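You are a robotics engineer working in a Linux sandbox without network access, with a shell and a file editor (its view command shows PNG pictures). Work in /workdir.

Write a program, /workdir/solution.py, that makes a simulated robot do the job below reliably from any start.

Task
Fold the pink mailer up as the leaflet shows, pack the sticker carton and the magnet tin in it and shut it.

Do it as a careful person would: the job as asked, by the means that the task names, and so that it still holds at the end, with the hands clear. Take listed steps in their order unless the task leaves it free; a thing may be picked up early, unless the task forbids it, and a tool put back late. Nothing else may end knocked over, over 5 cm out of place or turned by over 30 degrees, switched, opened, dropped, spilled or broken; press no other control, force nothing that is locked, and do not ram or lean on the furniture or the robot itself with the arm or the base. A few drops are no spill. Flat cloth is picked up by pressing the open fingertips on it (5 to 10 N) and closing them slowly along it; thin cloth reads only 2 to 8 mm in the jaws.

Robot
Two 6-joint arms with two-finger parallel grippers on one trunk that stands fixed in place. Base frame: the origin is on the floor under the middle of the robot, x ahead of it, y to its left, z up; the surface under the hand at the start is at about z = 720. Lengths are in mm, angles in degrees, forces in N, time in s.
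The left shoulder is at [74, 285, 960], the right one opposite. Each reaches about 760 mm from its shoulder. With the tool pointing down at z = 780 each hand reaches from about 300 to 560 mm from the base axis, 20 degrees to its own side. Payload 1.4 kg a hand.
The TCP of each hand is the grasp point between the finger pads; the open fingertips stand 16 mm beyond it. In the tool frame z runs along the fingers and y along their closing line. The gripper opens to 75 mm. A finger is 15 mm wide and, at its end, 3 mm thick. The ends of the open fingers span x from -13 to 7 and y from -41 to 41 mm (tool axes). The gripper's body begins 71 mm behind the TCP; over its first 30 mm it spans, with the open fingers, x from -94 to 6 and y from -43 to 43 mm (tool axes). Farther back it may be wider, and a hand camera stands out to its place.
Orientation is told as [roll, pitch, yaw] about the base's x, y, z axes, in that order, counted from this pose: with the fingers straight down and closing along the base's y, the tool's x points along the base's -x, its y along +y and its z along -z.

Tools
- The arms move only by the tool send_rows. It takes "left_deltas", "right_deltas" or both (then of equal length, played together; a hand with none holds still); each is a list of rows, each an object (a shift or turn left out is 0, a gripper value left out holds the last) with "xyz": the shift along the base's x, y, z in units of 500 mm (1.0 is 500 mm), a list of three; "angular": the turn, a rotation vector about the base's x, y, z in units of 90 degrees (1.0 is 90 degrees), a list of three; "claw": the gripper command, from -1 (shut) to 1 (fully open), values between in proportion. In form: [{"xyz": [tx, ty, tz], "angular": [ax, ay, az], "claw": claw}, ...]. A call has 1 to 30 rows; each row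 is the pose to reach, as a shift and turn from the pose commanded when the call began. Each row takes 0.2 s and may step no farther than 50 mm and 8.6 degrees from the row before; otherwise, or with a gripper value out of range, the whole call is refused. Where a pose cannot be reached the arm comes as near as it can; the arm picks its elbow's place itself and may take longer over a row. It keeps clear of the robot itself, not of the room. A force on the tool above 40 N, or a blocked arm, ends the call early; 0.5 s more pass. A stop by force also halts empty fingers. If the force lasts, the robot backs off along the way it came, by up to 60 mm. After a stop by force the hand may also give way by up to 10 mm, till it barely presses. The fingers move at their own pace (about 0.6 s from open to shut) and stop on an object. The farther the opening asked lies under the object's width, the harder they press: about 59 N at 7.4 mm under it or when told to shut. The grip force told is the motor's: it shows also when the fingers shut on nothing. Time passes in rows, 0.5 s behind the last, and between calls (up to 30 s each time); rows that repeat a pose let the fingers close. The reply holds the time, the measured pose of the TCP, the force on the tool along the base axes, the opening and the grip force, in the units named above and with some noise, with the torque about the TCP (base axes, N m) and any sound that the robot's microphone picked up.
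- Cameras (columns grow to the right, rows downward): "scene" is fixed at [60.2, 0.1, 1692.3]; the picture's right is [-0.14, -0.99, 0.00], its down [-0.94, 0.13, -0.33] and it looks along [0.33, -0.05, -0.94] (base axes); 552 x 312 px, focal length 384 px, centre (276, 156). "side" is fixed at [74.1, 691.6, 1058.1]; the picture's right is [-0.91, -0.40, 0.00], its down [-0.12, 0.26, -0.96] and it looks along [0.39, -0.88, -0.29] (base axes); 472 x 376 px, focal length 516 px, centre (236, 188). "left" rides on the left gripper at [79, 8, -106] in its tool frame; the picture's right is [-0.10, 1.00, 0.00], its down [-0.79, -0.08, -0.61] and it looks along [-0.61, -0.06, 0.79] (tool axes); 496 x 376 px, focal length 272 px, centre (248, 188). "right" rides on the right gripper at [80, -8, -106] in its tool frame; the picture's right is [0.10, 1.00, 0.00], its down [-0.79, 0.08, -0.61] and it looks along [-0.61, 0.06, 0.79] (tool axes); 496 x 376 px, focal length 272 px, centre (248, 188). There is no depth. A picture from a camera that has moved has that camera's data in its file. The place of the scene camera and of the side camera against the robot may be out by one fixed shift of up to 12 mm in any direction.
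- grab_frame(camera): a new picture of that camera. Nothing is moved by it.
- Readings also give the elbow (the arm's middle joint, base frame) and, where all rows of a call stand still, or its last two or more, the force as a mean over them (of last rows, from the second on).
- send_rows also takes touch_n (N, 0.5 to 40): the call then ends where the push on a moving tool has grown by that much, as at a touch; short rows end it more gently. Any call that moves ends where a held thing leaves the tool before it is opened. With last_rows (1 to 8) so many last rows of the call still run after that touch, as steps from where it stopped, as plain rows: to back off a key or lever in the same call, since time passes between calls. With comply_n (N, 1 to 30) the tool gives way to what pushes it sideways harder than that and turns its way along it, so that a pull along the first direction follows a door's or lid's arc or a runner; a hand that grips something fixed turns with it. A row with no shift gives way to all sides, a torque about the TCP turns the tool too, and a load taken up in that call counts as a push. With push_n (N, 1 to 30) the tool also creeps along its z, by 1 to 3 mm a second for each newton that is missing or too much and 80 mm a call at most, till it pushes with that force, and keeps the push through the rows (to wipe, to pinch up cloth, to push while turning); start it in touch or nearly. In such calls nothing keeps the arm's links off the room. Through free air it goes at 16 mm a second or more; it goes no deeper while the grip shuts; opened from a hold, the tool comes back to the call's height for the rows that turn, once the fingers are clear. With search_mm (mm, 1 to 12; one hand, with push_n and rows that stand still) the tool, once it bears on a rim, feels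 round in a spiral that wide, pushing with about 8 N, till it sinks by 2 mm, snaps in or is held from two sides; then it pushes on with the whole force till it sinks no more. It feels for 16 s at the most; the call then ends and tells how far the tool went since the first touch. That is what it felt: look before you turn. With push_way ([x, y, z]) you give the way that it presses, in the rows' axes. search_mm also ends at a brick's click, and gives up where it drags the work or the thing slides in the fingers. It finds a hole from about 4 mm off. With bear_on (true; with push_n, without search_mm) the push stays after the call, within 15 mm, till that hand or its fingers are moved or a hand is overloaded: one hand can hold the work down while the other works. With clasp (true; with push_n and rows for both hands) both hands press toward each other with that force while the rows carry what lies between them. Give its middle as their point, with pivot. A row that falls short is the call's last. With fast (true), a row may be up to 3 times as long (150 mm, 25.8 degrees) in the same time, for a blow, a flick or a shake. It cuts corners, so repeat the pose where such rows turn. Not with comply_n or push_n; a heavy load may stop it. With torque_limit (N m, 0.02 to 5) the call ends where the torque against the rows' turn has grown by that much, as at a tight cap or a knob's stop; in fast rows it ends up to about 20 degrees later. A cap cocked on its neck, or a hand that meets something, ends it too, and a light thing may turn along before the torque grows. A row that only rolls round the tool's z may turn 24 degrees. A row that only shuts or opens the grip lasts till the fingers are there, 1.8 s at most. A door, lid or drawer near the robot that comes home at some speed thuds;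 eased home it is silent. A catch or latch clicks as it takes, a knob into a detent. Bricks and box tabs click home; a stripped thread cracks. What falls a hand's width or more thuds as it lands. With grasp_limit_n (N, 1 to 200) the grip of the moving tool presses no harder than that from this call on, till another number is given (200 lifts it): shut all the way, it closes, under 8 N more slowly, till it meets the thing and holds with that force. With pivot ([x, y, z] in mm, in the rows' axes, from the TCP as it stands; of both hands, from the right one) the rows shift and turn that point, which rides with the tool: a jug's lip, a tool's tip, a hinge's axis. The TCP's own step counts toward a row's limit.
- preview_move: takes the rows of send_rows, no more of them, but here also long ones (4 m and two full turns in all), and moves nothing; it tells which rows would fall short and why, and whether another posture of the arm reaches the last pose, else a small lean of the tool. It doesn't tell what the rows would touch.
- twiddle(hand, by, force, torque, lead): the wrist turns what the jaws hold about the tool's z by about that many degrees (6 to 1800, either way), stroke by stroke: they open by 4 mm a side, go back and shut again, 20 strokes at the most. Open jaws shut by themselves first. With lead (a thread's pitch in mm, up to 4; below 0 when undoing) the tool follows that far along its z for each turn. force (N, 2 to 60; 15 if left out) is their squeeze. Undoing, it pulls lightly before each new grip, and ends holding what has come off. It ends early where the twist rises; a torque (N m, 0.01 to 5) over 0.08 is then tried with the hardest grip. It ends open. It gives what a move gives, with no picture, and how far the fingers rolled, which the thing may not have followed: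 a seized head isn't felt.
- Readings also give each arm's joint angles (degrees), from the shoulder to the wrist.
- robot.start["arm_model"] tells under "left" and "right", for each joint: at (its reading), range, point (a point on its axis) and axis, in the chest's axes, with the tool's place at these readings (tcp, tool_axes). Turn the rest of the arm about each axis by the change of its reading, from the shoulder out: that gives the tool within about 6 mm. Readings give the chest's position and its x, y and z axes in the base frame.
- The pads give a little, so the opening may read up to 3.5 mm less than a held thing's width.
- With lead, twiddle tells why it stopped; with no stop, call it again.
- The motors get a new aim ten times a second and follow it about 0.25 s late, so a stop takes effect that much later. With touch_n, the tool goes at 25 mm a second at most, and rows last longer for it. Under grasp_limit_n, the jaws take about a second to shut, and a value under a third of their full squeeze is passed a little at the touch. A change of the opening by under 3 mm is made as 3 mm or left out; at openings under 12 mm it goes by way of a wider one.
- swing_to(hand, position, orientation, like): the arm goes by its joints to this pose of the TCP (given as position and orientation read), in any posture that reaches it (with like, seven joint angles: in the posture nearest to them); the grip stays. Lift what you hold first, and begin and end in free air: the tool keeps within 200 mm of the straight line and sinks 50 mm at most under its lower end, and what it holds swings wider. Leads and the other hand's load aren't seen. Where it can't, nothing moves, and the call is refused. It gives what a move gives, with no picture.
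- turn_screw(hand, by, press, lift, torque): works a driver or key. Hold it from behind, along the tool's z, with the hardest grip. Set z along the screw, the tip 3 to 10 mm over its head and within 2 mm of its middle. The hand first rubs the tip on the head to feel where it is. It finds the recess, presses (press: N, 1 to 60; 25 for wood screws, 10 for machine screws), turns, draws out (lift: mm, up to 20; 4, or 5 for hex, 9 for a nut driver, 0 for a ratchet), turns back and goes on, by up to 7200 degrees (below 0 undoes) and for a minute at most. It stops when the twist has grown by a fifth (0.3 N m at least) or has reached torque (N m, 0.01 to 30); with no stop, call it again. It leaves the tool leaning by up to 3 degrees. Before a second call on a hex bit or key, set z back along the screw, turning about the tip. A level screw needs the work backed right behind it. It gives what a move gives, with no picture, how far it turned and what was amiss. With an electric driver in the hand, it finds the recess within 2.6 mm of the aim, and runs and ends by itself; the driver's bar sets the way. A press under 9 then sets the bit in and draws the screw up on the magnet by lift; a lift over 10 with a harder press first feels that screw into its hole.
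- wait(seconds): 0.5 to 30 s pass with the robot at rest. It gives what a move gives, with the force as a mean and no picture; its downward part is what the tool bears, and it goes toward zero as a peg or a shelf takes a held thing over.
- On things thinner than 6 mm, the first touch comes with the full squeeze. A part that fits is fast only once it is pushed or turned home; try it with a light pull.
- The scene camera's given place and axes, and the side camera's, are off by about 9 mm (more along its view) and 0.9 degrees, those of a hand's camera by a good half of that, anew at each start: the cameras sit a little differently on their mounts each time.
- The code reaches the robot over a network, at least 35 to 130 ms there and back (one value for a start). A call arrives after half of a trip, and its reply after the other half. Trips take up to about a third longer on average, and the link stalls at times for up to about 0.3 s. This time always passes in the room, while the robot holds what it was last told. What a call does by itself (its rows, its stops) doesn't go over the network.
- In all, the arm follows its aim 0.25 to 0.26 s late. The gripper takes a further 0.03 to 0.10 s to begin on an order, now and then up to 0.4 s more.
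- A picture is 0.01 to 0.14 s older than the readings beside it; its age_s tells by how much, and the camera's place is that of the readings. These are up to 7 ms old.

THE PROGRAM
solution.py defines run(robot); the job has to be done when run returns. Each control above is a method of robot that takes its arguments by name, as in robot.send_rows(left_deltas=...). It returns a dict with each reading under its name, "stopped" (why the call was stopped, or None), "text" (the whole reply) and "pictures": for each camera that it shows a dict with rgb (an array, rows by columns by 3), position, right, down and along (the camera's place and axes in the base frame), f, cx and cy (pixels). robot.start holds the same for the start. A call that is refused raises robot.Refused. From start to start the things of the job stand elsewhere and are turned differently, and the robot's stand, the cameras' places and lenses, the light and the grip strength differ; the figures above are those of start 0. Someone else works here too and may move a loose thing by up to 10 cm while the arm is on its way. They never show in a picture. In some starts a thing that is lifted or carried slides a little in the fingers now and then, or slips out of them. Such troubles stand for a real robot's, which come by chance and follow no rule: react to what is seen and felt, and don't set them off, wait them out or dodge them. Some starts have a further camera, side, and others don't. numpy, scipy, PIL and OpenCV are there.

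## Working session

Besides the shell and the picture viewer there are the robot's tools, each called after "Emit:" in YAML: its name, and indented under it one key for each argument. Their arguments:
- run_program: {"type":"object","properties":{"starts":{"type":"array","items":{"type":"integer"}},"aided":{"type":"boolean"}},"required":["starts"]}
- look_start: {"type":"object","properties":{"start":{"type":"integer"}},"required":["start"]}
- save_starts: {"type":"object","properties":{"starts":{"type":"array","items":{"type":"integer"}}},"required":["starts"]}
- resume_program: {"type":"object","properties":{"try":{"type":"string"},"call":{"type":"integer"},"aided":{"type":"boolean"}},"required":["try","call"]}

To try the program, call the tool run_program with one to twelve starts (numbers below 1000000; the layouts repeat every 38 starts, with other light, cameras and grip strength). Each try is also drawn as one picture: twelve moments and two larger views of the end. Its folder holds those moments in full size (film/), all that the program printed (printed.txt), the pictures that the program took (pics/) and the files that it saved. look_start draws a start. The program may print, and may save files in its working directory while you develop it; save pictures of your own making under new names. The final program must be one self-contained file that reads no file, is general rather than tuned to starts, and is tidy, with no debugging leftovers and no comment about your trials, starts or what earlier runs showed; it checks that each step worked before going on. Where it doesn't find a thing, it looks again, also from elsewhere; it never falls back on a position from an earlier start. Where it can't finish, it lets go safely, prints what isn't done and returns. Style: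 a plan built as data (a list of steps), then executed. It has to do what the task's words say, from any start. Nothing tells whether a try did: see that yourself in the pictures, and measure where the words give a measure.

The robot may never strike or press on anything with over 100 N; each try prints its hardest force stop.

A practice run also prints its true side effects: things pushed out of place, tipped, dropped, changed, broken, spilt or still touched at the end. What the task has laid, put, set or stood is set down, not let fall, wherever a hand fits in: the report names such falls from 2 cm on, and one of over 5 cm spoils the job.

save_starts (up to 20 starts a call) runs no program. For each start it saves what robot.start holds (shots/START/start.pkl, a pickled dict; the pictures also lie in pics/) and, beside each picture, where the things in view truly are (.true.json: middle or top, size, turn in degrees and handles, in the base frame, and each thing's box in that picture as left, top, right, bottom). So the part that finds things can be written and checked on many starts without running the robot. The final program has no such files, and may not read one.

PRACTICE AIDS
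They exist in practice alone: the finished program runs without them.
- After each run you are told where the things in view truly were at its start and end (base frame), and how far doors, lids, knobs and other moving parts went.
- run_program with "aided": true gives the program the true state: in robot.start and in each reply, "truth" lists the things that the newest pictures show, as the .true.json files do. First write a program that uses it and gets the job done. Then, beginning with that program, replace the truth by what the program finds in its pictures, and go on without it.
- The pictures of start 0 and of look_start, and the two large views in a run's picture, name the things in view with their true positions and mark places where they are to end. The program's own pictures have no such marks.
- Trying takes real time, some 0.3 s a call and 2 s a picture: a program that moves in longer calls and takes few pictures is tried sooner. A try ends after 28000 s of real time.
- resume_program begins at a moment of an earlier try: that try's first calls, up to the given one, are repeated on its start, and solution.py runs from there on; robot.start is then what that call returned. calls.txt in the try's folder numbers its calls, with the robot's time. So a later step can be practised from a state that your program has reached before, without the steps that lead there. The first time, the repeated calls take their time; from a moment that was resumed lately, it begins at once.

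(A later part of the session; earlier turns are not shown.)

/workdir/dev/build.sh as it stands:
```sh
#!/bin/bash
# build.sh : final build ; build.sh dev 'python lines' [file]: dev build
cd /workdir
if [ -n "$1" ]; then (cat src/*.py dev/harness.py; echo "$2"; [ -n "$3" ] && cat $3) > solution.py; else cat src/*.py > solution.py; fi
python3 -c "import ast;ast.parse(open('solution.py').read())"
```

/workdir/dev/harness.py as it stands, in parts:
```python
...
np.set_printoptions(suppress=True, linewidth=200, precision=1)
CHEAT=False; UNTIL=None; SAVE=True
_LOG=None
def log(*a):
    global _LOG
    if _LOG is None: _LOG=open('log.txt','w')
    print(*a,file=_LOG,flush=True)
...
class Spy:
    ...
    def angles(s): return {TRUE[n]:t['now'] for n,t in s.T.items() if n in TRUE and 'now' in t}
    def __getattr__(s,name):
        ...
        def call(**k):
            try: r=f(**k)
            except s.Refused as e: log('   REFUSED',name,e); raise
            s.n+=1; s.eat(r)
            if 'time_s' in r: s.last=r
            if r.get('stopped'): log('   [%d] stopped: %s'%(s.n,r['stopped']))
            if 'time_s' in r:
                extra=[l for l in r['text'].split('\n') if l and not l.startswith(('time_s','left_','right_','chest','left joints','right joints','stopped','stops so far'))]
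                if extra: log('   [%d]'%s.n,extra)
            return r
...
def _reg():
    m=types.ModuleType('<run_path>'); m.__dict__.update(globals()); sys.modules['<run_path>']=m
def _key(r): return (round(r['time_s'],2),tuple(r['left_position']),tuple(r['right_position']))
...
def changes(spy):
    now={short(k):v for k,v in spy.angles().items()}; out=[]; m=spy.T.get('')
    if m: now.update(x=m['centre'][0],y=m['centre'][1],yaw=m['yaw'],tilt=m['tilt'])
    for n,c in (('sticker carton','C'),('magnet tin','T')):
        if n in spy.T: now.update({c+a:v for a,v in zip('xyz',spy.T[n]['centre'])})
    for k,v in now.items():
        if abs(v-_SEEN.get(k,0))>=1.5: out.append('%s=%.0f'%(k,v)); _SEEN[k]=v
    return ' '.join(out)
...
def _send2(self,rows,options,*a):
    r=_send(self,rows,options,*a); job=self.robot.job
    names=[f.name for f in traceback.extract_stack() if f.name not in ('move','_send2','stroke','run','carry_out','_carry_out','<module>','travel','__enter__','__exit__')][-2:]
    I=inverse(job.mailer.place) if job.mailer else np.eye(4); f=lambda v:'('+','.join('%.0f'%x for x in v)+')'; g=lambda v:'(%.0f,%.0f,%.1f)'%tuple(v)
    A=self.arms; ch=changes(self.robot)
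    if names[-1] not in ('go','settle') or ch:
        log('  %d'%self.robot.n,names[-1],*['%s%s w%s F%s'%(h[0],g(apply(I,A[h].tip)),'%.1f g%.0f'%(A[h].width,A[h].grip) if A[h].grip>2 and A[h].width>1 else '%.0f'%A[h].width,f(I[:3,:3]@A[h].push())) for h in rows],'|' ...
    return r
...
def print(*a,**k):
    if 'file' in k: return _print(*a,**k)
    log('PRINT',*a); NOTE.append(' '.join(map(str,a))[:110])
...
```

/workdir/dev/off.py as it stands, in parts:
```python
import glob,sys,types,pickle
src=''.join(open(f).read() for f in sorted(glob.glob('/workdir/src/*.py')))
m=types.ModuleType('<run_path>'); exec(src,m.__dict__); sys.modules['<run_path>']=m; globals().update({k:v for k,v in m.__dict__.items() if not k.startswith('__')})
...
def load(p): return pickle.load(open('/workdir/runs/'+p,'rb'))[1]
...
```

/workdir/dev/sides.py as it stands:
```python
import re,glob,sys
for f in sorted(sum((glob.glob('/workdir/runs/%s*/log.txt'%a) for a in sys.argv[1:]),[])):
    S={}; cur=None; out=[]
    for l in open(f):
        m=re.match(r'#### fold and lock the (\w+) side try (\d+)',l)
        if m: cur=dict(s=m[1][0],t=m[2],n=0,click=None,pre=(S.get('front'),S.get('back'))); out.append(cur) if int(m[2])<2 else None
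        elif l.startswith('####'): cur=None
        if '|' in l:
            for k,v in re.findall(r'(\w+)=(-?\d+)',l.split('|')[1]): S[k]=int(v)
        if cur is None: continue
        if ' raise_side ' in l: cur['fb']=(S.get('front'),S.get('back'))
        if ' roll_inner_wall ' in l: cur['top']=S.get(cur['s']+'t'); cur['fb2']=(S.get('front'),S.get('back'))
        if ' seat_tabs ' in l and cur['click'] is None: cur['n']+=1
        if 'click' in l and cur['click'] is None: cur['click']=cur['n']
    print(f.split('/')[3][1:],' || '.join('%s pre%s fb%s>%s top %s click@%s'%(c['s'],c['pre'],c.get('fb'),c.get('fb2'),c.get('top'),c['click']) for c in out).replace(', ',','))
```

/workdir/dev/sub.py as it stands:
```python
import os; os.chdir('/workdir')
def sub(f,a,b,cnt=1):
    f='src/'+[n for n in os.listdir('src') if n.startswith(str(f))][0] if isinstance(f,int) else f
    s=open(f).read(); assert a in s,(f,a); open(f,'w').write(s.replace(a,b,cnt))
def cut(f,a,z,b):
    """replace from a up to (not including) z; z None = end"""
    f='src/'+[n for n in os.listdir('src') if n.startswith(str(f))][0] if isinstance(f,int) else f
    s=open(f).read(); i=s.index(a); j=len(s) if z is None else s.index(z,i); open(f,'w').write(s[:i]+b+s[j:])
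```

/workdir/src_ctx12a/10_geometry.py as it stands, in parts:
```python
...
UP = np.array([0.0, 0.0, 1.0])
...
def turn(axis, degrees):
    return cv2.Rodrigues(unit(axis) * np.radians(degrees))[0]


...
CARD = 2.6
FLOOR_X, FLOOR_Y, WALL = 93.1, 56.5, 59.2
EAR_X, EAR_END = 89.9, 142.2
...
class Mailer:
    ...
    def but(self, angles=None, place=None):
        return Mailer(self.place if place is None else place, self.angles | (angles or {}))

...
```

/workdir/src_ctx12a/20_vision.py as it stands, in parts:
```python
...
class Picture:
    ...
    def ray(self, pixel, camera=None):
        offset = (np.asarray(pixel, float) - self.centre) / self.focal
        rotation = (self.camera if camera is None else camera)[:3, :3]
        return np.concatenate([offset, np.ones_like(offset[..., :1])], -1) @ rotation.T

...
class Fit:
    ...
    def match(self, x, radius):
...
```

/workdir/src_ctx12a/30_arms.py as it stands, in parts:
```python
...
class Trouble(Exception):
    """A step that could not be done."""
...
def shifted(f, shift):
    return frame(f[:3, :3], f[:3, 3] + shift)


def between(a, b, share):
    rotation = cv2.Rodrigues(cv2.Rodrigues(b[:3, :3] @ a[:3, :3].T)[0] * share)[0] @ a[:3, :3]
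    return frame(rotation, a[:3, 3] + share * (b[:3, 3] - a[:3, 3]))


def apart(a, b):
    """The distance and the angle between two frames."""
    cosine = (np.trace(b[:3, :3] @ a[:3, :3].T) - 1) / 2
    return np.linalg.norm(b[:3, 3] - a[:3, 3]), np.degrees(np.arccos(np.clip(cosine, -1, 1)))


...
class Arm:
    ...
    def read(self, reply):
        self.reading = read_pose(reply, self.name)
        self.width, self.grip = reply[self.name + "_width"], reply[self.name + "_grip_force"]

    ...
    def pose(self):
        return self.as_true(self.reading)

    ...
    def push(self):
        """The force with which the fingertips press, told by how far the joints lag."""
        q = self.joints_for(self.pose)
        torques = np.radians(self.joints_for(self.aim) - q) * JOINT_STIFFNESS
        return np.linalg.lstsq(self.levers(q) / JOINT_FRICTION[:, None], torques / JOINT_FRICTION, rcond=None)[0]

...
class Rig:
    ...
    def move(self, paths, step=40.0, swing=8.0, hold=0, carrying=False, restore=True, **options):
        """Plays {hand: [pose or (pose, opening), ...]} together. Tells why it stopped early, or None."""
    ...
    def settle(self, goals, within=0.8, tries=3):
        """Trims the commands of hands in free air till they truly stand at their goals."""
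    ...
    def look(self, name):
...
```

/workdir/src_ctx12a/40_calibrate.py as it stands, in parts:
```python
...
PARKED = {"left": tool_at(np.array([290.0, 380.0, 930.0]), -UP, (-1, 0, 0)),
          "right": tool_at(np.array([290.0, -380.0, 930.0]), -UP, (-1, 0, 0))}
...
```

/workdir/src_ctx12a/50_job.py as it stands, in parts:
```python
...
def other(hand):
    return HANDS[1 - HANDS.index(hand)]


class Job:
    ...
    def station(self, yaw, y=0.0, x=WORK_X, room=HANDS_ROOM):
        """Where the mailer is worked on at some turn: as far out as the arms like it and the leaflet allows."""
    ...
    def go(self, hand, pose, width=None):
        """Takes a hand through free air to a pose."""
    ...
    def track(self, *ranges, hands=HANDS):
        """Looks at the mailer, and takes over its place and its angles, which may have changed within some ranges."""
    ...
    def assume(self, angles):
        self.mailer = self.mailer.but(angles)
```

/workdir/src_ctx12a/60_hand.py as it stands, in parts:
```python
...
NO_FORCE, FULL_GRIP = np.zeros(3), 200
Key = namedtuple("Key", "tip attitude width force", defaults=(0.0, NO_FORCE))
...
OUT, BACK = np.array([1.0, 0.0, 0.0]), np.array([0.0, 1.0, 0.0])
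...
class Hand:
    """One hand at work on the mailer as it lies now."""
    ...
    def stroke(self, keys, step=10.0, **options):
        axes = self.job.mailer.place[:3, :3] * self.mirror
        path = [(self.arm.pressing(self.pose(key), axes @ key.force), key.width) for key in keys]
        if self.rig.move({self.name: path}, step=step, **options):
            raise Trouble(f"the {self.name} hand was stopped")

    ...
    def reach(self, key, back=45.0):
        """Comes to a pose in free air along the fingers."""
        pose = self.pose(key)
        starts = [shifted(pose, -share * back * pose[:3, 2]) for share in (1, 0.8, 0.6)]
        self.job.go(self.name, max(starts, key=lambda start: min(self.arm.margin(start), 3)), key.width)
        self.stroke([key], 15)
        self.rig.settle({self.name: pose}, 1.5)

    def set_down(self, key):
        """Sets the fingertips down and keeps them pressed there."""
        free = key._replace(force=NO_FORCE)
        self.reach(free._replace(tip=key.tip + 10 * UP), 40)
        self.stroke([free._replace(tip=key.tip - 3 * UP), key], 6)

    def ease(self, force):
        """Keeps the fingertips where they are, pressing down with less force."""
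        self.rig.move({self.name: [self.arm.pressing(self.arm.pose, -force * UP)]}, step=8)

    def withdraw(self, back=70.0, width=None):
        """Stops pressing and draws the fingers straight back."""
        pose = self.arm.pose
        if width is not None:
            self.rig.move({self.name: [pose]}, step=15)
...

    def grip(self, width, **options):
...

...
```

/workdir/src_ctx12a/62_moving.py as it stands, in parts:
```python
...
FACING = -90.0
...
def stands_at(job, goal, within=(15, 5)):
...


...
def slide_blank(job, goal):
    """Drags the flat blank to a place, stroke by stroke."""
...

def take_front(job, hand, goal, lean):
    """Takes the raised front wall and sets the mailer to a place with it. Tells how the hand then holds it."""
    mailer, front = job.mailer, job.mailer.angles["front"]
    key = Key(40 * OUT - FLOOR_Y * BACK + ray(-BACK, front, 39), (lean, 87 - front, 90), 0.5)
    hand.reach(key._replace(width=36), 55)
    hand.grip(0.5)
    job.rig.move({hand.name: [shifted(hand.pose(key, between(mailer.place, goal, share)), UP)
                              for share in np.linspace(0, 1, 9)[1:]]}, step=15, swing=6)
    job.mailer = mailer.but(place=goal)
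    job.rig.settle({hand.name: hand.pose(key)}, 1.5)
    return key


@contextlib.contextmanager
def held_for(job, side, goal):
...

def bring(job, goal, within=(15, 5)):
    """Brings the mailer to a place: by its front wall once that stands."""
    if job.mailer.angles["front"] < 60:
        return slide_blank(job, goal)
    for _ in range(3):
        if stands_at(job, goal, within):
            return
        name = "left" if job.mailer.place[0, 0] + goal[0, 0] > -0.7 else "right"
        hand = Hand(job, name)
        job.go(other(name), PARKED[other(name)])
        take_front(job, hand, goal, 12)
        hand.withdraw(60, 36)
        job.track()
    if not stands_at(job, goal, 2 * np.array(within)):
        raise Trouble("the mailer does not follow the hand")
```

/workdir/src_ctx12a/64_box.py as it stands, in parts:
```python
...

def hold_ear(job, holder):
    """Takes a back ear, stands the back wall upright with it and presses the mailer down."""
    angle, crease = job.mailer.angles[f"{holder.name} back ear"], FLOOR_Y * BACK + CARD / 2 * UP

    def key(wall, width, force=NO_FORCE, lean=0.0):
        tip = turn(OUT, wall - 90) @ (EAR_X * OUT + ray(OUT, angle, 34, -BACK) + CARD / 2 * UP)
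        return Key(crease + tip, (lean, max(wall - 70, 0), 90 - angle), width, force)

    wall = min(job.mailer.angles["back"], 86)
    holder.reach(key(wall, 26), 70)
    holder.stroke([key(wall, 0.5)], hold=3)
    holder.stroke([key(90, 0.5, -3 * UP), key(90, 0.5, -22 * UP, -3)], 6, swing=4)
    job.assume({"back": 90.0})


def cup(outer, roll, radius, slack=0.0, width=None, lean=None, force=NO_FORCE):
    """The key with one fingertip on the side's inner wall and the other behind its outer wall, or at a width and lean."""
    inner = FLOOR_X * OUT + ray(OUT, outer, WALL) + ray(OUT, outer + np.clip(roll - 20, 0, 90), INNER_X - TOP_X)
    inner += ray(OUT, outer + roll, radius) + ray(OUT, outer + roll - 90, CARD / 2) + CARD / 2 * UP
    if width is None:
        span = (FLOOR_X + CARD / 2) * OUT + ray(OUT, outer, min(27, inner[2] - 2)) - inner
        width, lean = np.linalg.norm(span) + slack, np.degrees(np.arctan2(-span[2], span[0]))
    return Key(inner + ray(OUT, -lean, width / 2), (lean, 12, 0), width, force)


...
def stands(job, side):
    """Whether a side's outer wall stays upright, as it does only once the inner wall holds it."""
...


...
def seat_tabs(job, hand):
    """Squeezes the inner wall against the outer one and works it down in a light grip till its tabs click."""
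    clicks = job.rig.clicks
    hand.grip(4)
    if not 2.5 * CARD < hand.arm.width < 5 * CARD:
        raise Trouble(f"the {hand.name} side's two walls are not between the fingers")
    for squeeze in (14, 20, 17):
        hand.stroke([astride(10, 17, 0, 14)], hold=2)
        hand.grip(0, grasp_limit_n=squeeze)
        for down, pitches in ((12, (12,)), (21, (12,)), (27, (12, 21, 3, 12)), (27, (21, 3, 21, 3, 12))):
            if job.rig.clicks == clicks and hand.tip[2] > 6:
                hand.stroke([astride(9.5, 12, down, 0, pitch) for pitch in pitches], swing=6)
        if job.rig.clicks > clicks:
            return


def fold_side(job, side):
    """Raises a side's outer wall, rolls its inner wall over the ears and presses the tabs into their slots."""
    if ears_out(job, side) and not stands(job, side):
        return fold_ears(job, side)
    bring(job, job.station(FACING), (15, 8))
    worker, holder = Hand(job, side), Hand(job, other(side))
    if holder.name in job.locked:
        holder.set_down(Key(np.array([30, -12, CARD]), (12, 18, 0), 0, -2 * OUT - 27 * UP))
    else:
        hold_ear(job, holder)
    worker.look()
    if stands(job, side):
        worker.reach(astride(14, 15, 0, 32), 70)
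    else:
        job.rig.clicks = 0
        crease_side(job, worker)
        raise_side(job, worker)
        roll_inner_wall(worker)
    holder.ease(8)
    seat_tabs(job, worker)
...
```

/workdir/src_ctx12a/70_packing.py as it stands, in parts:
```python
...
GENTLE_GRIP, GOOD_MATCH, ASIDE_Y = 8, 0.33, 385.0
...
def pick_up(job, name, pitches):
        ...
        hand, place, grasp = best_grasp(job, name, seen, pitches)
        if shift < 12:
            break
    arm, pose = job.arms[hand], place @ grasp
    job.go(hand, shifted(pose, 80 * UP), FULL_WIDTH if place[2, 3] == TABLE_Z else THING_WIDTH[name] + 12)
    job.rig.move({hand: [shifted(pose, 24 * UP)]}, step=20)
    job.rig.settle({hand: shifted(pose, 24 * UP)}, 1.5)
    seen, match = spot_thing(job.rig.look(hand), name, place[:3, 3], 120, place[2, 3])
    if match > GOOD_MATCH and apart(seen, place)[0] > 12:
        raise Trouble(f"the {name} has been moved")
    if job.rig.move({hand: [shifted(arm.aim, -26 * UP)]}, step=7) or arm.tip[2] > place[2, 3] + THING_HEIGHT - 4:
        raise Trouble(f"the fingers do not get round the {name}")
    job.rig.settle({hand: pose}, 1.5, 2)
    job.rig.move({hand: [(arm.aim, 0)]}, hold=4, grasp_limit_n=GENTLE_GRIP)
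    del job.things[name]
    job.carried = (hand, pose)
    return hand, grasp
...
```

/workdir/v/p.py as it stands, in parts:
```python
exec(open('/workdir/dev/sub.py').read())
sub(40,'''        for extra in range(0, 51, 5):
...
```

```bash
cd /workdir; cat > /tmp/e1.py <<'EOF'
exec(open('dev/sub.py').read())
cut(62,'def take_front(','@contextlib.contextmanager','''def take_front(job, hand, goal, lean):
    """Takes the front wall, stands it upright and sets the mailer to a place with it. Tells how the hand then holds it."""
    mailer, front = job.mailer, 91.5 if job.locked else 88.5
    key = Key(40 * OUT - FLOOR_Y * BACK + ray(-BACK, front, 39), (lean, 90 - front, 90), 0.5)
    hand.reach(key._replace(width=42), 55)
    hand.grip(0.5)
    job.rig.move({hand.name: [shifted(hand.pose(key, between(mailer.place, goal, share)), UP)
                              for share in np.linspace(0, 1, 9)[1:]]}, step=15, swing=6)
    job.mailer = mailer.but({"front": 88.0}, goal)
    job.rig.settle({hand.name: hand.pose(key)}, 1.5)
    return key


''')
cut(62,'def bring(',None,'''def set_at(job, goal):
    """Sets the mailer to a place by its front wall."""
    name = "left" if job.mailer.place[0, 0] + goal[0, 0] > -0.7 else "right"
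    hand = Hand(job, name)
    job.go(other(name), PARKED[other(name)])
    take_front(job, hand, goal, 12)
    hand.withdraw(60, 36)
    job.track()


def bring(job, goal, within=(15, 5)):
    """Brings the mailer to a place: by its front wall once that stands."""
    if job.mailer.angles["front"] < 60:
        return slide_blank(job, goal)
    for _ in range(3):
        if stands_at(job, goal, within):
            return
        set_at(job, goal)
    if not stands_at(job, goal, 2 * np.array(within)):
        raise Trouble("the mailer does not follow the hand")
''')
cut(64,'def hold_ear(','def cup(','''def hold_ear(job, holder, worker):
    """Takes a back ear, stands the back wall upright with it and presses the mailer down."""
    angle, crease = job.mailer.angles[f"{holder.name} back ear"], FLOOR_Y * BACK + CARD / 2 * UP

    def key(wall, width, force=NO_FORCE, lean=0.0):
        tip = turn(OUT, wall - 90) @ (EAR_X * OUT + ray(OUT, angle, 34, -BACK) + CARD / 2 * UP)
        return Key(crease + tip, (lean, max(wall - 70, 0), 90 - angle), width, force)

    wall = min(job.mailer.angles["back"], 86)
    holder.reach(key(wall, 26), 70)
    for more in (True, True, False):
        holder.stroke([key(wall, 0.5)], hold=3)
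        holder.stroke([key(90, 0.5, -3 * UP), key(90, 0.5, -22 * UP, -3)], 6, swing=4)
        job.assume({"back": 90.0})
        worker.look({"back": range(70, 96, 5)})
        if job.mailer.angles["back"] > 84.5 or not more:
            return
        wall = max(2 * job.mailer.angles["back"] - 91, 66)
        holder.ease(0)
        holder.grip(20)
        holder.stroke([key(wall, 20)], swing=6)
        job.rig.settle({holder.name: holder.pose(key(wall, 20))}, 1.5)


''')
sub(64,'''    bring(job, job.station(FACING), (15, 8))
    worker, holder = Hand(job, side), Hand(job, other(side))
    if holder.name in job.locked:
        holder.set_down(Key(np.array([30, -12, CARD]), (12, 18, 0), 0, -2 * OUT - 27 * UP))
    else:
        hold_ear(job, holder)
    worker.look()
''','''    if not job.locked:
        set_at(job, job.station(FACING))
    bring(job, job.station(FACING), (15, 8))
    worker, holder = Hand(job, side), Hand(job, other(side))
    if job.locked:
        holder.set_down(Key(np.array([30, -12, CARD]), (12, 18, 0), 0, -2 * OUT - 27 * UP))
        worker.look()
    else:
        hold_ear(job, holder, worker)
''')
sub(70,'''    if match > GOOD_MATCH and apart(seen, place)[0] > 12:''','''    if match < 0.75 * GOOD_MATCH or apart(seen, place)[0] > 12:''')
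EOF
python3 /tmp/e1.py; sed -n '/^def spot_thing/,/^def [a-z]/p' src/25_things.py; grep -n "stopped" -B4 -A3 runs/072_start3/log.txt | cut -c1-220 | head -40; dev/build.sh dev 'CHEAT=False; UNTIL=8'
```

```text
def spot_thing(picture, name, middle, reach, level=TABLE_Z):
    """The place of a thing that lies on a level within a reach of a point, and how well it matches, up to about 1."""
    pixels = np.stack(np.meshgrid(*map(np.arange, picture.free.shape[::-1])), -1)
    free = (picture.free > 0) & (picture.on_level(pixels, level)[..., 0] > 170)
    if not free.any():
        return None, 0.0
    layers, yaw = thing_layers(picture, name, free), 90.0
    for cell, spare, turns in ((3.0, int(reach / 3), np.arange(-90, 90, 10)), (1.0, 7, np.arange(-8, 9, 1))):
        maps = [from_above(picture, layer, middle, int(52 / cell) + spare, cell, level + THING_HEIGHT) for layer in layers]
        matches = []
        for angle in yaw + turns if name == "carton" else [0.0]:
            colour, edge, filled = (cv2.matchTemplate(image, pattern, cv2.TM_CCORR)
                                    for image, pattern in zip(maps, thing_patterns(name, angle, cell)))
            _, score, _, corner = cv2.minMaxLoc(np.minimum(colour, 0.3) + np.minimum(edge, 4 * colour) + 1.5 * (filled - 1))
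            matches.append((score, angle, middle[:2] + (np.array(corner) - spare) * cell))
        score, yaw, middle = max(matches, key=lambda match: match[0])
    return frame(turn(UP, yaw), (*middle, level)), score


def find_leaflet(picture, mailer):
309-  434 follow l(-78,4,19.5) w34 F(-0,0,-4) | li=50
310-  435 roll_inner_wall l(-77,2,16.2) w31 F(-0,-0,-3) | li=56
311-  436 roll_inner_wall l(-79,4,16.7) w31 F(-1,-0,-0) | 
312-  437 ease r(31,-17,0.7) w0 F(-0,0,-10) | 
313:   [438] stopped: stopped in row 1 (right hand): the force on the tool passed its limit at 40 N (the readings are from after the stop); the commanded pose is now the measured one
314-  440 grip l(-83,3,17.4) w8.7 g35 F(0,0,-0) | li=106 lt=74 x=408 y=-4
315-  441 seat_tabs l(-89,-0,14.6) w14 F(-0,-0,1) | li=100 lt=80 y=-1
316-   [442] ['heard: click, click']
```

```bash
cd /workdir; python3 - <<'EOF'
exec(open('dev/sub.py').read())
sub('dev/harness.py',"""            if 'time_s' in r: s.last=r
            if r.get('stopped'): log('   [%d] stopped: %s'%(s.n,r['stopped']))""","""            if r.get('stopped'): log('   [%d] stopped: %s'%(s.n,r['stopped'][:70]),'before',s.last['left_ft_force'],s.last['right_ft_force'],'after',r['left_ft_force'],r['right_ft_force'])
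            if 'time_s' in r: s.last=r""")
sub('dev/harness.py',"""f(I[:3,:3]@A[h].push()))""","""f(I[:3,:3]@A[h].push())+(f(r0[h+'_ft_force']) if FT else ''))""")
sub('dev/harness.py',"""    A=self.arms; ch=changes(self.robot)""","""    A=self.arms; ch=changes(self.robot); r0=self.robot.last""")
sub('dev/harness.py',"CHEAT=False; UNTIL=None;","FT=False; CHEAT=False; UNTIL=None;")
EOF
dev/build.sh dev 'CHEAT=False; UNTIL=9; FT=True'; grep "checkpoint" runs/072_start3/log.txt; sed -n 436,441p runs/072_start3/calls.txt | cut -c1-250
```

```text
== checkpoint 1 step 0 find the blank and the leaflet t=1.1
== checkpoint 29 step 1 put the carton out of the way t=40.8
== checkpoint 51 step 2 put the tin out of the way t=67.0
== checkpoint 75 step 3 raise the front wall t=91.0
== checkpoint 179 step 4 raise the back wall t=223.3
== checkpoint 235 step 5 fold the right ears in t=313.5
== checkpoint 283 step 6 fold the left ears in t=388.9
== checkpoint 315 step 7 fold and lock the right side t=442.2
== checkpoint 390 step 8 fold and lock the left side t=543.7
== checkpoint 463 step 9 fold the left wing t=641.1
== checkpoint 513 step 10 fold the tuck flap t=713.4
== checkpoint 549 step 11 fold the right wing t=766.4
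== checkpoint 597 step 12 pack the carton t=839.8
== checkpoint 633 step 13 pack the tin t=889.7
== checkpoint 665 step 14 shut the lid t=942.2
== checkpoint 721 step 15 end t=1019.2
436 603.1 s send_rows
437 605.5 s send_rows
438 606.9 s send_rows
439 607.7 s swing_to
440 608.4 s swing_to
441 609.6 s send_rows
```

Emit:
resume_program:
  try: "072_start2"
  call: 314
  aided: true

```text
start 2: the program ran to its end; ended at 693 s after 179 calls; force stops 1, the hardest at 40 N; side effects: none; picture: runs/073_start2/film.png
truly, at the start (base frame, mm): pink mailer middle [404.0, -142.0, 721.0], turned -93.0 degrees; sticker carton middle [511.0, 222.0, 728.0], turned 3.0 degrees; pink mailer inside top [408.0, -142.0, 723.0], turned -93.0 degrees; magnet tin middle [519.0, -375.0, 728.0], turned -101.0 degrees; pink mailer right inner wall middle [395.0, -329.0, 721.0], turned to 0.0 degrees (shut 90.0, open 0.0); pink mailer right wall top middle [397.0, -297.0, 721.0], turned to 0.0 degrees (shut 90.0, open 0.0); pink mailer right front ear middle [314.0, -253.0, 721.0], turned to -0.0 degrees (shut 90.0, open 0.0); pink mailer right outer wall middle [398.0, -264.0, 721.0], turned to -0.0 degrees (shut 90.0, open 0.0)
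truly, at the end (base frame, mm): pink mailer middle [410.0, -2.0, 721.0], turned -92.0 degrees; sticker carton middle [441.0, 384.0, 728.0], turned 0.0 degrees; pink mailer inside top [414.0, -2.0, 723.0], turned -92.0 degrees; magnet tin middle [519.0, -375.0, 728.0], turned -101.0 degrees; pink mailer right wall top middle [407.0, -92.0, 781.0], turned to 87.6 degrees (shut 90.0, open 0.0); pink mailer left wall top middle [413.0, 89.0, 781.0], turned to 90.0 degrees (shut 90.0, open 0.0); pink mailer left front ear middle [382.0, 90.0, 750.0], turned to 89.5 degrees (shut 90.0, open 0.0); pink mailer right front ear middle [375.0, -90.0, 750.0], turned to 89.5 degrees (shut 90.0, open 0.0); pink mailer right lid wing middle [502.0, -109.0, 821.0], turned to -1.2 degrees (shut 90.0, open 0.0); pink mailer right outer wall middle [406.0, -95.0, 751.0], turned to 89.5 degrees (shut 90.0, open 0.0); pink mailer left outer wall middle [414.0, 92.0, 751.0], turned to 89.5 degrees (shut 90.0, open 0.0); pink mailer left lid wing middle [509.0, 98.0, 821.0], turned to 0.0 degrees (shut 90.0, open 0.0); pink mailer right inner wall middle [407.0, -88.0, 752.0], turned to 91.7 degrees (shut 90.0, open 0.0); pink mailer left inner wall middle [413.0, 85.0, 752.0], turned to 89.3 degrees (shut 90.0, open 0.0); pink mailer right back ear middle [439.0, -93.0, 750.0], turned to 89.5 degrees (shut 90.0, open 0.0); pink mailer left back ear middle [445.0, 87.0, 750.0], turned to 89.5 degrees (shut 90.0, open 0.0)
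truly, parts that move: pink mailer right inner wall turns from 90 (shut) to 0 (open) degrees: 0 at the start, 0 to 108 on the way, 91.7 at the end; pink mailer right wall top turns from 90 (shut) to 0 (open) degrees: 0 at the start, 0 to 88.8 on the way, 87.6 at the end; pink mailer right front ear turns from 90 (shut) to 0 (open) degrees: -0 at the start, -76 to 172 on the way, 89.5 at the end; pink mailer right outer wall turns from 90 (shut) to 0 (open) degrees: -0 at the start, -0 to 90.4 on the way, 89.5 at the end; pink mailer left inner wall turns from 90 (shut) to 0 (open) degrees: 0 at the start, 0 to 106.1 on the way, 89.3 at the end; pink mailer left wall top turns from 90 (shut) to 0 (open) degrees: 0 at the start, -0.1 to 98 on the way, 90 at the end; pink mailer right back ear turns from 90 (shut) to 0 (open) degrees: 0 at the start, -78.9 to 168.5 on the way, 89.5 at the end; pink mailer front wall turns from 90 (shut) to 0 (open) degrees: 0 at the start, 0 to 160.5 on the way, 89.3 at the end
restored /workdir/runs/072_start2/ck_0314.pkl off 0.4000000000000341 (435.0, (354.8, 129.7, 929.5), (353.5, -134.7, 926.5)) (435.0, (355.0, 129.7, 929.5), (353.6, -134.7, 926.4))
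end 8 (410,-3,-93) err(-0,-1,-1) front=89 back=89 lid=-43 tuck=17 lo=90 lt=90 li=90 lfe=90 lbe=90 ro=90 rt=90 ri=90 rfe=90 rbe=90 real 425s
```

Emit:
resume_program:
  try: "072_start15"
  call: 390
  aided: true

```text
start 15: the program ran to its end; ended at 777 s after 179 calls; force stops 0; side effects: none; picture: runs/074_start15/film.png
truly, at the start (base frame, mm): pink mailer middle [444.0, 112.0, 721.0], turned -121.0 degrees; sticker carton middle [401.0, 353.0, 728.0], turned -145.0 degrees; pink mailer inside top [447.0, 110.0, 723.0], turned -121.0 degrees; magnet tin middle [483.0, -218.0, 728.0], turned 173.0 degrees; pink mailer left front ear middle [431.0, 254.0, 721.0], turned to -0.0 degrees (shut 90.0, open 0.0); pink mailer front wall middle [370.0, 156.0, 721.0], turned to 0.0 degrees (shut 90.0, open 0.0); pink mailer left outer wall middle [507.0, 218.0, 721.0], turned to -0.0 degrees (shut 90.0, open 0.0); pink mailer left wall top middle [524.0, 246.0, 721.0], turned to 0.0 degrees (shut 90.0, open 0.0); pink mailer left inner wall middle [541.0, 273.0, 721.0], turned to 0.0 degrees (shut 90.0, open 0.0); pink mailer right front ear middle [312.0, 58.0, 721.0], turned to -0.0 degrees (shut 90.0, open 0.0); pink mailer left back ear middle [576.0, 167.0, 721.0], turned to 0.0 degrees (shut 90.0, open 0.0); pink mailer right outer wall middle [380.0, 7.0, 721.0], turned to -0.0 degrees (shut 90.0, open 0.0); pink mailer back wall middle [518.0, 68.0, 721.0], turned to -0.0 degrees (shut 90.0, open 0.0); pink mailer right wall top middle [363.0, -21.0, 721.0], turned to 0.0 degrees (shut 90.0, open 0.0); pink mailer right back ear middle [457.0, -30.0, 721.0], turned to 0.0 degrees (shut 90.0, open 0.0); pink mailer right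 inner wall middle [347.0, -49.0, 721.0], turned to 0.0 degrees (shut 90.0, open 0.0)
truly, at the end (base frame, mm): pink mailer middle [405.0, -1.0, 721.0], turned -98.0 degrees; sticker carton middle [442.0, 385.0, 728.0], turned 179.0 degrees; pink mailer inside top [409.0, -2.0, 723.0], turned -98.0 degrees; magnet tin middle [445.0, -383.0, 728.0], turned 173.0 degrees; pink mailer right wall top middle [392.0, -90.0, 781.0], turned to 87.6 degrees (shut 90.0, open 0.0); pink mailer right lid wing middle [482.0, -117.0, 824.0], turned to 0.1 degrees (shut 90.0, open 0.0); pink mailer left wall top middle [418.0, 88.0, 780.0], turned to 92.6 degrees (shut 90.0, open 0.0); pink mailer right front ear middle [361.0, -86.0, 750.0], turned to 89.5 degrees (shut 90.0, open 0.0); pink mailer right outer wall middle [392.0, -94.0, 751.0], turned to 89.5 degrees (shut 90.0, open 0.0); pink mailer right inner wall middle [393.0, -86.0, 752.0], turned to 91.7 degrees (shut 90.0, open 0.0); pink mailer left front ear middle [386.0, 93.0, 750.0], turned to 89.5 degrees (shut 90.0, open 0.0); pink mailer left outer wall middle [418.0, 92.0, 751.0], turned to 89.5 degrees (shut 90.0, open 0.0); pink mailer right back ear middle [424.0, -95.0, 750.0], turned to 89.5 degrees (shut 90.0, open 0.0); pink mailer left inner wall middle [417.0, 85.0, 751.0], turned to 86.7 degrees (shut 90.0, open 0.0); pink mailer left lid wing middle [512.0, 88.0, 824.0], turned to -0.6 degrees (shut 90.0, open 0.0); pink mailer left back ear middle [450.0, 84.0, 750.0], turned to 89.5 degrees (shut 90.0, open 0.0)
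truly, parts that move: pink mailer left front ear turns from 90 (shut) to 0 (open) degrees: -0 at the start, -78.9 to 171.7 on the way, 89.5 at the end; pink mailer front wall turns from 90 (shut) to 0 (open) degrees: 0 at the start, 0 to 161.6 on the way, 89.3 at the end; pink mailer left outer wall turns from 90 (shut) to 0 (open) degrees: -0 at the start, -0 to 90.4 on the way, 89.5 at the end; pink mailer left wall top turns from 90 (shut) to 0 (open) degrees: 0 at the start, 0 to 99.3 on the way, 92.6 at the end; pink mailer left inner wall turns from 90 (shut) to 0 (open) degrees: 0 at the start, 0 to 107.3 on the way, 86.7 at the end; pink mailer right front ear turns from 90 (shut) to 0 (open) degrees: -0 at the start, -78.9 to 170 on the way, 89.5 at the end; pink mailer left back ear turns from 90 (shut) to 0 (open) degrees: 0 at the start, -77.4 to 156 on the way, 89.5 at the end; pink mailer right outer wall turns from 90 (shut) to 0 (open) degrees: -0 at the start, -0 to 90.4 on the way, 89.5 at the end
restored /workdir/runs/072_start15/ck_0390.pkl off 0.500000000000071 (525.2, (357.1, 122.7, 922.0), (363.2, -127.9, 922.9)) (525.2, (357.1, 122.7, 921.9), (363.3, -127.7, 922.8))
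end 8 (406,-3,-98) err(1,-2,0) front=89 back=90 lid=-40 tuck=15 lo=90 lt=90 li=90 lfe=90 lbe=90 ro=90 rt=90 ri=90 rfe=90 rbe=90 real 350s
```

```bash
cd /workdir; python3 dev/sides.py 073 074; grep -n "stopped" -B5 -A3 runs/073_start2/log.txt | cut -c1-250; grep "hold_ear\|LOOK\|take_front" runs/074_start15/log.txt | head -12 | cut -c1-200;  grep "hold_ear\|LOOK\|take_front" runs/073_start2/log.txt | head -8 | cut -c1-200
```

```text
73_start2 r pre(None,None) fb(89,90)>(89,90) top 67 click@8 || l pre(89,90) fb(89,90)>(89,90) top 97 click@3
74_start15 r pre(None,None) fb(87,85)>(87,85) top 95 click@3 || l pre(87,87) fb(87,87)>(87,87) top 99 click@1
103-  460 follow l(-75,-1,28.3) w43 F(-0,-0,-1)(-4,2,3) | lt=97
104-  461 follow l(-82,-1,22.6) w33 F(0,0,-4)(1,-1,2) | li=50 lo=89
105-  462 roll_inner_wall l(-79,-2,14.3) w33 F(-0,0,-2)(-3,2,2) | li=54
106-  463 roll_inner_wall l(-82,-1,14.6) w32 F(-1,0,0)(0,-2,0) | li=55
107-  464 ease r(32,-13,2.7) w0 F(0,-0,-9)(-0,-1,9) | 
108:   [465] stopped: stopped in row 1 (right hand): the force on the tool passed its limit  before [0.7, -2.0, 0.4] [-0.2, -0.6, 9.3] after [0.9, 0.8, 0.4] [-1.6, -0.4, 1.7]
109-  467 grip l(-88,-2,14.6) w8.7 g42 F(0,0,-0)(0,-0,0) | li=106 lt=74 front=87 back=88 x=411 y=-2
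110-  468 seat_tabs l(-89,-1,14.4) w14 F(-0,0,1)(1,-0,0) | li=102 lt=78
111-  469 grip l(-89,-1,14.4) w9.0 g22 F(-0,-0,1)(2,-1,-0) | 
  399 take_front l(-39,-58,39.2) w2.6 g53 F(-0,0,-0)(3,-3,-1) | 
[408] LOOK share 0.84 n 864 1s (409,-0,-90) err(2,-0,1) front=87 back=76 lid=-37 tuck=11 lfe=88 lbe=81 rfe=87 rbe=84
  412 hold_ear l(-92,26,12.1) w2.3 g53 F(-1,-0,-0)(-0,-1,0) | lbe=84 yaw=-93
  413 hold_ear l(-90,21,1.1) w2.3 g53 F(-1,1,-21)(4,2,21) | back=82 tilt=0
[416] LOOK share 0.82 n 422 0s (407,-1,-93) err(0,-1,1) front=87 back=82 lid=-38 tuck=13 lfe=88 lbe=81 rfe=86 rbe=84
  419 hold_ear l(-94,24,14.9) w20 F(-0,0,-1)(-4,2,0) | back=77 tilt=5
  421 hold_ear l(-93,27,15.3) w2.3 g53 F(-0,-0,-1)(1,-0,2) | lbe=85 back=75 x=404 y=3 yaw=-97 tilt=3
  422 hold_ear l(-91,22,1.4) w2.6 g52 F(-1,0,-21)(4,3,23) | back=85 tilt=0
[425] LOOK share 0.84 n 386 1s (405,2,-98) err(0,-0,0) front=87 back=85 lid=-37 tuck=13 lfe=88 lbe=81[87] rfe=86 rbe=84
[437] LOOK share 0.84 n 407 0s (405,2,-98) err(-0,-0,0) front=87 back=85 lid=-37 tuck=13 lfe=92 lbe=81[87] rt=-1[4] ri=18[14] rfe=86 rbe=84
[449] LOOK share 0.84 n 442 0s (405,1,-98) err(0,-1,0) front=88 back=85 lid=-37 tuck=13 lfe=94[88] lbe=81[87] ro=29 rt=0[6] ri=20[15] rfe=87 rbe=84
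[484] LOOK share 0.77 n 798 1s (405,-0,-97) err(1,-0,1) front=88 back=89 lid=-41 tuck=12 lfe=88 lbe=81 ro=88 rt=99[81] ri=88[98] rfe=92 rbe=96[90]
  321 take_front l(-39,-56,41.0) w2.4 g59 F(0,0,-1)(-1,2,0) | 
[331] LOOK share 0.83 n 845 1s (409,0,-90) err(1,-2,-1) front=88 back=75 lid=-39 tuck=13 lfe=86 lbe=83 rfe=87 rbe=86
  335 hold_ear l(-92,25,13.3) w2.1 g58 F(-0,-0,-0)(-0,1,2) | x=409 y=0
  336 hold_ear l(-90,21,0.9) w2.4 g59 F(-1,-0,-20)(-4,4,21) | back=90 lbe=87
[339] LOOK share 0.82 n 396 0s (411,-2,-92) err(1,-2,-1) front=88 back=90 lid=-40 tuck=17 lfe=93[87] lbe=83 rfe=87 rbe=86
[350] LOOK share 0.83 n 430 0s (411,-1,-92) err(1,-2,-0) front=88 back=90 lid=-39 tuck=16 lfe=93[87] lbe=83[88] rt=-8[1] ri=19[10] rfe=87 rbe=86
[362] LOOK share 0.81 n 455 1s (414,-3,-93) err(4,-4,-1) front=88 back=90 lid=-37 tuck=14 lfe=95[87] lbe=83[88] ro=30 rt=-2[3] ri=16[12] rfe=87 rbe=86
[403] LOOK share 0.77 n 802 1s (410,-2,-92) err(0,-2,-0) front=88 back=91 lid=-42 tuck=15 lfe=86 lbe=84 ro=90 rt=94[78] ri=93[101] rfe=90 rbe=90
```

```bash
cd /workdir; awk '/raise_side/{f=1} f{print} /STEP 7/{exit}' runs/073_start2/log.txt | cut -c1-170 | head -50; echo;  awk '/raise_side/{f=1} f{print} /STEP 7/{exit}' runs/074_start15/log.txt | cut -c1-170 | head -22
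```

```text
  366 raise_side r(170,-2,54.7) w0 F(-0,0,0)(1,-1,-1) | ro=32
  367 follow r(140,-1,78.3) w0 F(-1,0,0)(0,-2,-1) | ro=55 rbe=88
  368 follow r(118,2,79.8) w30 F(-2,0,-1)(0,-1,1) | ri=15 rt=6 ro=74
  369 follow r(101,-0,69.0) w55 F(-1,0,-1)(-1,-1,1) | ro=89
  370 follow r(89,1,60.5) w68 F(-2,0,-2)(0,-2,2) | ri=26 rt=16 rfe=90 ro=90 rbe=90
  371 follow r(80,0,50.0) w68 F(-2,0,-2)(3,-3,0) | ri=28 rt=40
  372 follow r(74,-1,43.6) w62 F(-0,-0,-2)(-4,-2,3) | rt=61
  373 follow r(72,-1,43.2) w54 F(-1,0,-3)(-0,-1,2) | ri=31 rt=69
  374 follow r(70,-0,38.5) w48 F(-1,0,-4)(-0,-2,5) | ri=47
  375 follow r(72,0,28.9) w41 F(-0,0,-4)(3,-0,2) | ri=68
  376 follow r(78,1,21.5) w32 F(-1,0,-5)(-0,1,2) | ri=83 rt=67
  377 roll_inner_wall r(77,-1,15.2) w32 F(0,-0,-2)(-2,-2,2) | ri=87
  378 roll_inner_wall r(79,1,15.2) w32 F(1,-0,1)(2,4,-1) | 
  379 ease l(-92,15,2.3) w2.1 g60 F(-0,-0,-8)(0,0,10) | ro=88 lbe=89
  380 grip r(88,-1,13.6) w8.7 g36 F(-0,-0,1)(1,-1,0) | ri=108 rt=72 ro=90
  381 seat_tabs r(89,-0,14.3) w14 F(0,-0,1)(1,0,-0) | 
  382 grip r(89,-0,14.2) w9.0 g20 F(0,-0,1)(1,1,1) | 
  383 seat_tabs r(91,-1,13.2) w9.0 g20 F(-0,0,-12)(-0,1,14) | 
  384 seat_tabs r(91,-2,13.0) w9.0 g21 F(-0,0,-22)(2,0,22) | 
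  385 seat_tabs r(92,-5,5.5) w9.0 g22 F(0,-0,-24)(2,1,24) | ri=105 rt=75
  386 seat_tabs r(89,-2,12.7) w13 F(0,-0,2)(1,-0,-2) | 
  387 grip r(89,-1,14.0) w8.7 g25 F(0,-0,2)(0,-0,-0) | 
  388 seat_tabs r(91,-2,13.3) w8.7 g25 F(-0,0,-13)(-2,-0,13) | 
  389 seat_tabs r(91,-4,12.6) w8.7 g25 F(-0,0,-21)(2,0,22) | 
  390 seat_tabs r(93,-5,6.8) w9.0 g26 F(0,-0,-25)(5,1,26) | 
   [391] ['heard: click, click']
  391 seat_tabs r(92,-6,0.2) w9.0 g26 F(1,-1,-22)(5,1,22) | ri=101 rt=80
  392 withdraw r(88,-3,2.3) w8.7 g26 F(0,-0,-0)(-2,-1,1) | 
  393 grip r(91,-3,3.0) w20 F(0,-0,-1)(-0,0,1) | 
  394 withdraw r(94,-19,63.0) w20 F(0,-0,2)(-1,-1,-1) | 
  395 go r(383,-105,208.8) w20 F(-0,-0,1)(2,-0,0) | lid=-42
  396 withdraw l(-91,16,3.3) w2.1 g59 F(-0,0,-0)(-1,2,2) | 
  397 grip l(-91,16,3.4) w24 F(-0,0,-0)(-0,0,-0) | lbe=84
  398 withdraw l(-89,-11,75.2) w24 F(-0,-0,1)(4,-2,-2) | 
[403] LOOK share 0.77 n 802 1s (410,-2,-92) err(0,-2,-0) front=88 back=91 lid=-42 tuck=15 lfe=86 lbe=84 ro=90 rt=94[78] ri=93[101] rfe=90 rbe=90
  405 reach r(85,-1,75.2) w0 F(0,1,-1)(-1,-1,1) | 
  407 set_down r(86,-3,59.3) w0 F(0,-0,-21)(1,-1,21) | ri=92 rt=89
  408 withdraw r(89,-13,100.3) w0 F(-0,-1,2)(-1,-1,-1) | 
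[413] LOOK share 0.76 n 794 1s (411,-3,-92) err(1,-3,-0) front=87 back=91 lid=-42 tuck=15 lfe=86 lbe=84 ro=90 rt=90 ri=90 rfe=90 rbe=90
STEP 7 @315 fold and lock the right side: ok x1 (411,-3,-92) err(1,-3,-0) front=87 back=91 lid=-42 tuck=15 lfe=86 lbe=84 ro=90 rt=90 ri=90 rfe=90 rbe=90 

  453 raise_side r(170,-3,56.1) w0 F(-0,0,0)(-3,1,2) | ro=32
  454 follow r(139,-1,79.1) w0 F(-0,0,1)(1,-1,-2) | ro=54 rt=7 ri=16
  455 follow r(119,4,77.6) w30 F(-1,-0,-0)(0,-2,1) | lbe=87 ro=70 rt=10 rbe=86 ri=20
  456 follow r(101,-2,68.5) w55 F(0,-0,-0)(-1,-1,1) | rfe=89 ro=84 rbe=89
  457 follow r(89,-2,59.4) w68 F(-1,0,-2)(-3,-1,4) | ro=90 rt=13 ri=25
  458 follow r(80,-2,50.8) w68 F(-2,1,-3)(1,-1,1) | rt=24 rbe=90 ri=35
  459 follow r(73,-1,44.1) w62 F(-0,1,-2)(2,-2,-1) | rt=48
  460 follow r(72,-0,39.9) w54 F(1,0,-1)(-1,-0,0) | rt=65
  461 follow r(72,1,35.8) w49 F(0,0,-2)(-3,-2,3) | rt=79
  462 follow r(73,2,29.3) w42 F(1,0,-2)(-1,-0,2) | rt=95
  463 follow r(78,3,23.1) w32 F(-0,0,-4)(1,1,3) | ri=52
  464 roll_inner_wall r(77,1,17.0) w32 F(0,-0,-3)(-1,-1,3) | ri=56
  465 roll_inner_wall r(79,3,16.8) w32 F(1,-0,-0)(2,2,1) | 
  466 ease l(-90,21,4.4) w2.3 g53 F(-0,0,-9)(1,2,8) | 
  467 grip r(88,1,17.9) w8.6 g28 F(-0,-0,-1)(0,-0,2) | rt=68 ri=112
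  468 seat_tabs r(88,2,17.3) w14 F(0,-0,-0)(1,0,0) | rt=70 ri=105
  469 grip r(89,1,17.2) w8.9 g24 F(-0,-0,-0)(-0,-1,0) | ri=110
  470 seat_tabs r(90,1,16.1) w8.9 g24 F(-1,0,-15)(0,1,14) | 
  471 seat_tabs r(91,-0,15.4) w8.9 g25 F(-0,0,-23)(2,2,20) | rt=74 ri=106
   [472] ['heard: click, click']
  472 seat_tabs r(91,-2,4.8) w8.9 g25 F(0,-0,-24)(3,0,24) | rt=81 ri=99
  473 withdraw r(89,1,7.1) w8.9 g25 F(0,-0,-0)(-2,-2,1) | 
```

```bash
cd /workdir; cat > dev/sides2.py <<'EOF'
import re,glob,sys,pickle,types
src=''.join(open(f).read() for f in sorted(glob.glob('/workdir/src/*.py'))); m=types.ModuleType('<run_path>'); exec(src,m.__dict__); sys.modules['<run_path>']=m
rows=[]
for f in sorted(sum((glob.glob('/workdir/runs/%s*/log.txt'%a) for a in sys.argv[1:]),[])):
    S={}; cur=None; out=[]; look=None
    for l in open(f):
        k=re.match(r'#### fold and lock the (\w+) side try (\d+)',l)
        if k: cur=dict(s=k[1],t=k[2],n=0,click=None); out.append(cur) if int(k[2])<2 and k[1]=='right' else None
        elif l.startswith('####'): cur=None
        k=re.match(r'\[(\d+)\] LOOK',l)
        if k: look=int(k[1])
        if '|' in l:
            for k,v in re.findall(r'(\w+)=(-?\d+)',l.split('|')[1]): S[k]=int(v)
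        if cur is None: continue
        if ' raise_side ' in l:
            d=pickle.load(open(f.replace('log.txt','look_%04d.pkl'%look),'rb')); cur['fb']=(d['true']['front'],d['true']['back'],d['got'].angles['front'],d['got'].angles['back'])
        if ' roll_inner_wall ' in l: cur['top']=S.get(cur['s'][0]+'t')
        if ' seat_tabs ' in l and cur['click'] is None: cur['n']+=1
        if 'click' in l and cur['click'] is None: cur['click']=cur['n']
    for c in out:
        if 'fb' in c: rows.append((c['fb'][1],f.split('/')[3][1:],'true f %.1f b %.1f seen f %.0f b %.1f'%c['fb'],'top',c.get('top'),'click',c['click']))
for r in sorted(rows): print(*r[1:])
EOF
python3 dev/sides2.py 068 069 070 071 072 073 074
```

```text
72_start15 true f 85.5 b 78.8 seen f 76 b 78.8 top 59 click None
68_start11 true f 86.5 b 83.8 seen f 86 b 82.0 top 89 click 2
68_start8 true f 86.0 b 84.6 seen f 85 b 83.8 top 94 click 2
68_start27 true f 80.9 b 84.8 seen f 82 b 83.4 top 84 click 3
68_start6 true f 84.7 b 84.8 seen f 84 b 84.0 top 94 click 1
74_start15 true f 87.4 b 85.1 seen f 88 b 85.1 top 95 click 3
72_start16 true f 86.7 b 85.2 seen f 86 b 83.6 top 95 click 1
72_start4 true f 85.3 b 87.3 seen f 85 b 86.7 top 98 click 3
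72_start3 true f 85.8 b 87.5 seen f 85 b 86.5 top 99 click 1
72_start7 true f 84.6 b 87.5 seen f 84 b 86.9 top 98 click 2
68_start18 true f 83.9 b 87.8 seen f 83 b 86.2 top 97 click 4
68_start20 true f 81.9 b 88.2 seen f 81 b 87.0 top 91 click 2
68_start28 true f 86.0 b 89.1 seen f 85 b 87.9 top 99 click 2
72_start17 true f 82.5 b 89.7 seen f 82 b 88.0 top 93 click 3
72_start13 true f 82.3 b 89.9 seen f 82 b 89.0 top 91 click 2
72_start9 true f 86.3 b 90.2 seen f 86 b 88.6 top 98 click 2
68_start19 true f 83.5 b 90.3 seen f 83 b 89.2 top 96 click 1
72_start23 true f 85.4 b 90.5 seen f 85 b 89.7 top 97 click 2
68_start12 true f 79.6 b 90.7 seen f 79 b 89.7 top 75 click 14
72_start21 true f 81.0 b 90.7 seen f 81 b 90.0 top 90 click 8
72_start22 true f 83.4 b 90.7 seen f 83 b 89.1 top 98 click 2
72_start2 true f 81.5 b 91.4 seen f 81 b 90.1 top 64 click None
73_start2 true f 88.5 b 91.4 seen f 88 b 89.8 top 67 click 8
```

```bash
cd /workdir; cat > /tmp/e2.py <<'EOF'
exec(open('dev/sub.py').read())
cut(64,'    wall = min(job.mailer.angles["back"], 86)','def cup(','''    wall = min(job.mailer.angles["back"] + 2, 88)
    holder.reach(key(wall, 26), 70)
    for last in (False, False, True):
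        holder.stroke([key(wall, 0.5)], hold=3)
        holder.stroke([key(90, 0.5, -3 * UP), key(90, 0.5, -22 * UP, -3)], 6, swing=4)
        job.assume({"back": 87.0})
        worker.look({"back": range(70, 96, 5)})
        if last or 83.5 < job.mailer.angles["back"] < 89.3:
            return
        wall = np.clip(wall + job.mailer.angles["back"] - 86.5, 66, 88)
        holder.ease(0)
        holder.grip(20)
        holder.stroke([key(wall, 20)], swing=6)
        job.rig.settle({holder.name: holder.pose(key(wall, 20))}, 1.5)


''')
sub(64,'''    hand.grip(4)
''','''    hand.grip(4, grasp_limit_n=40)
''')
EOF
python3 /tmp/e2.py; dev/build.sh dev 'CHEAT=False'
```

```text
(no output)
```

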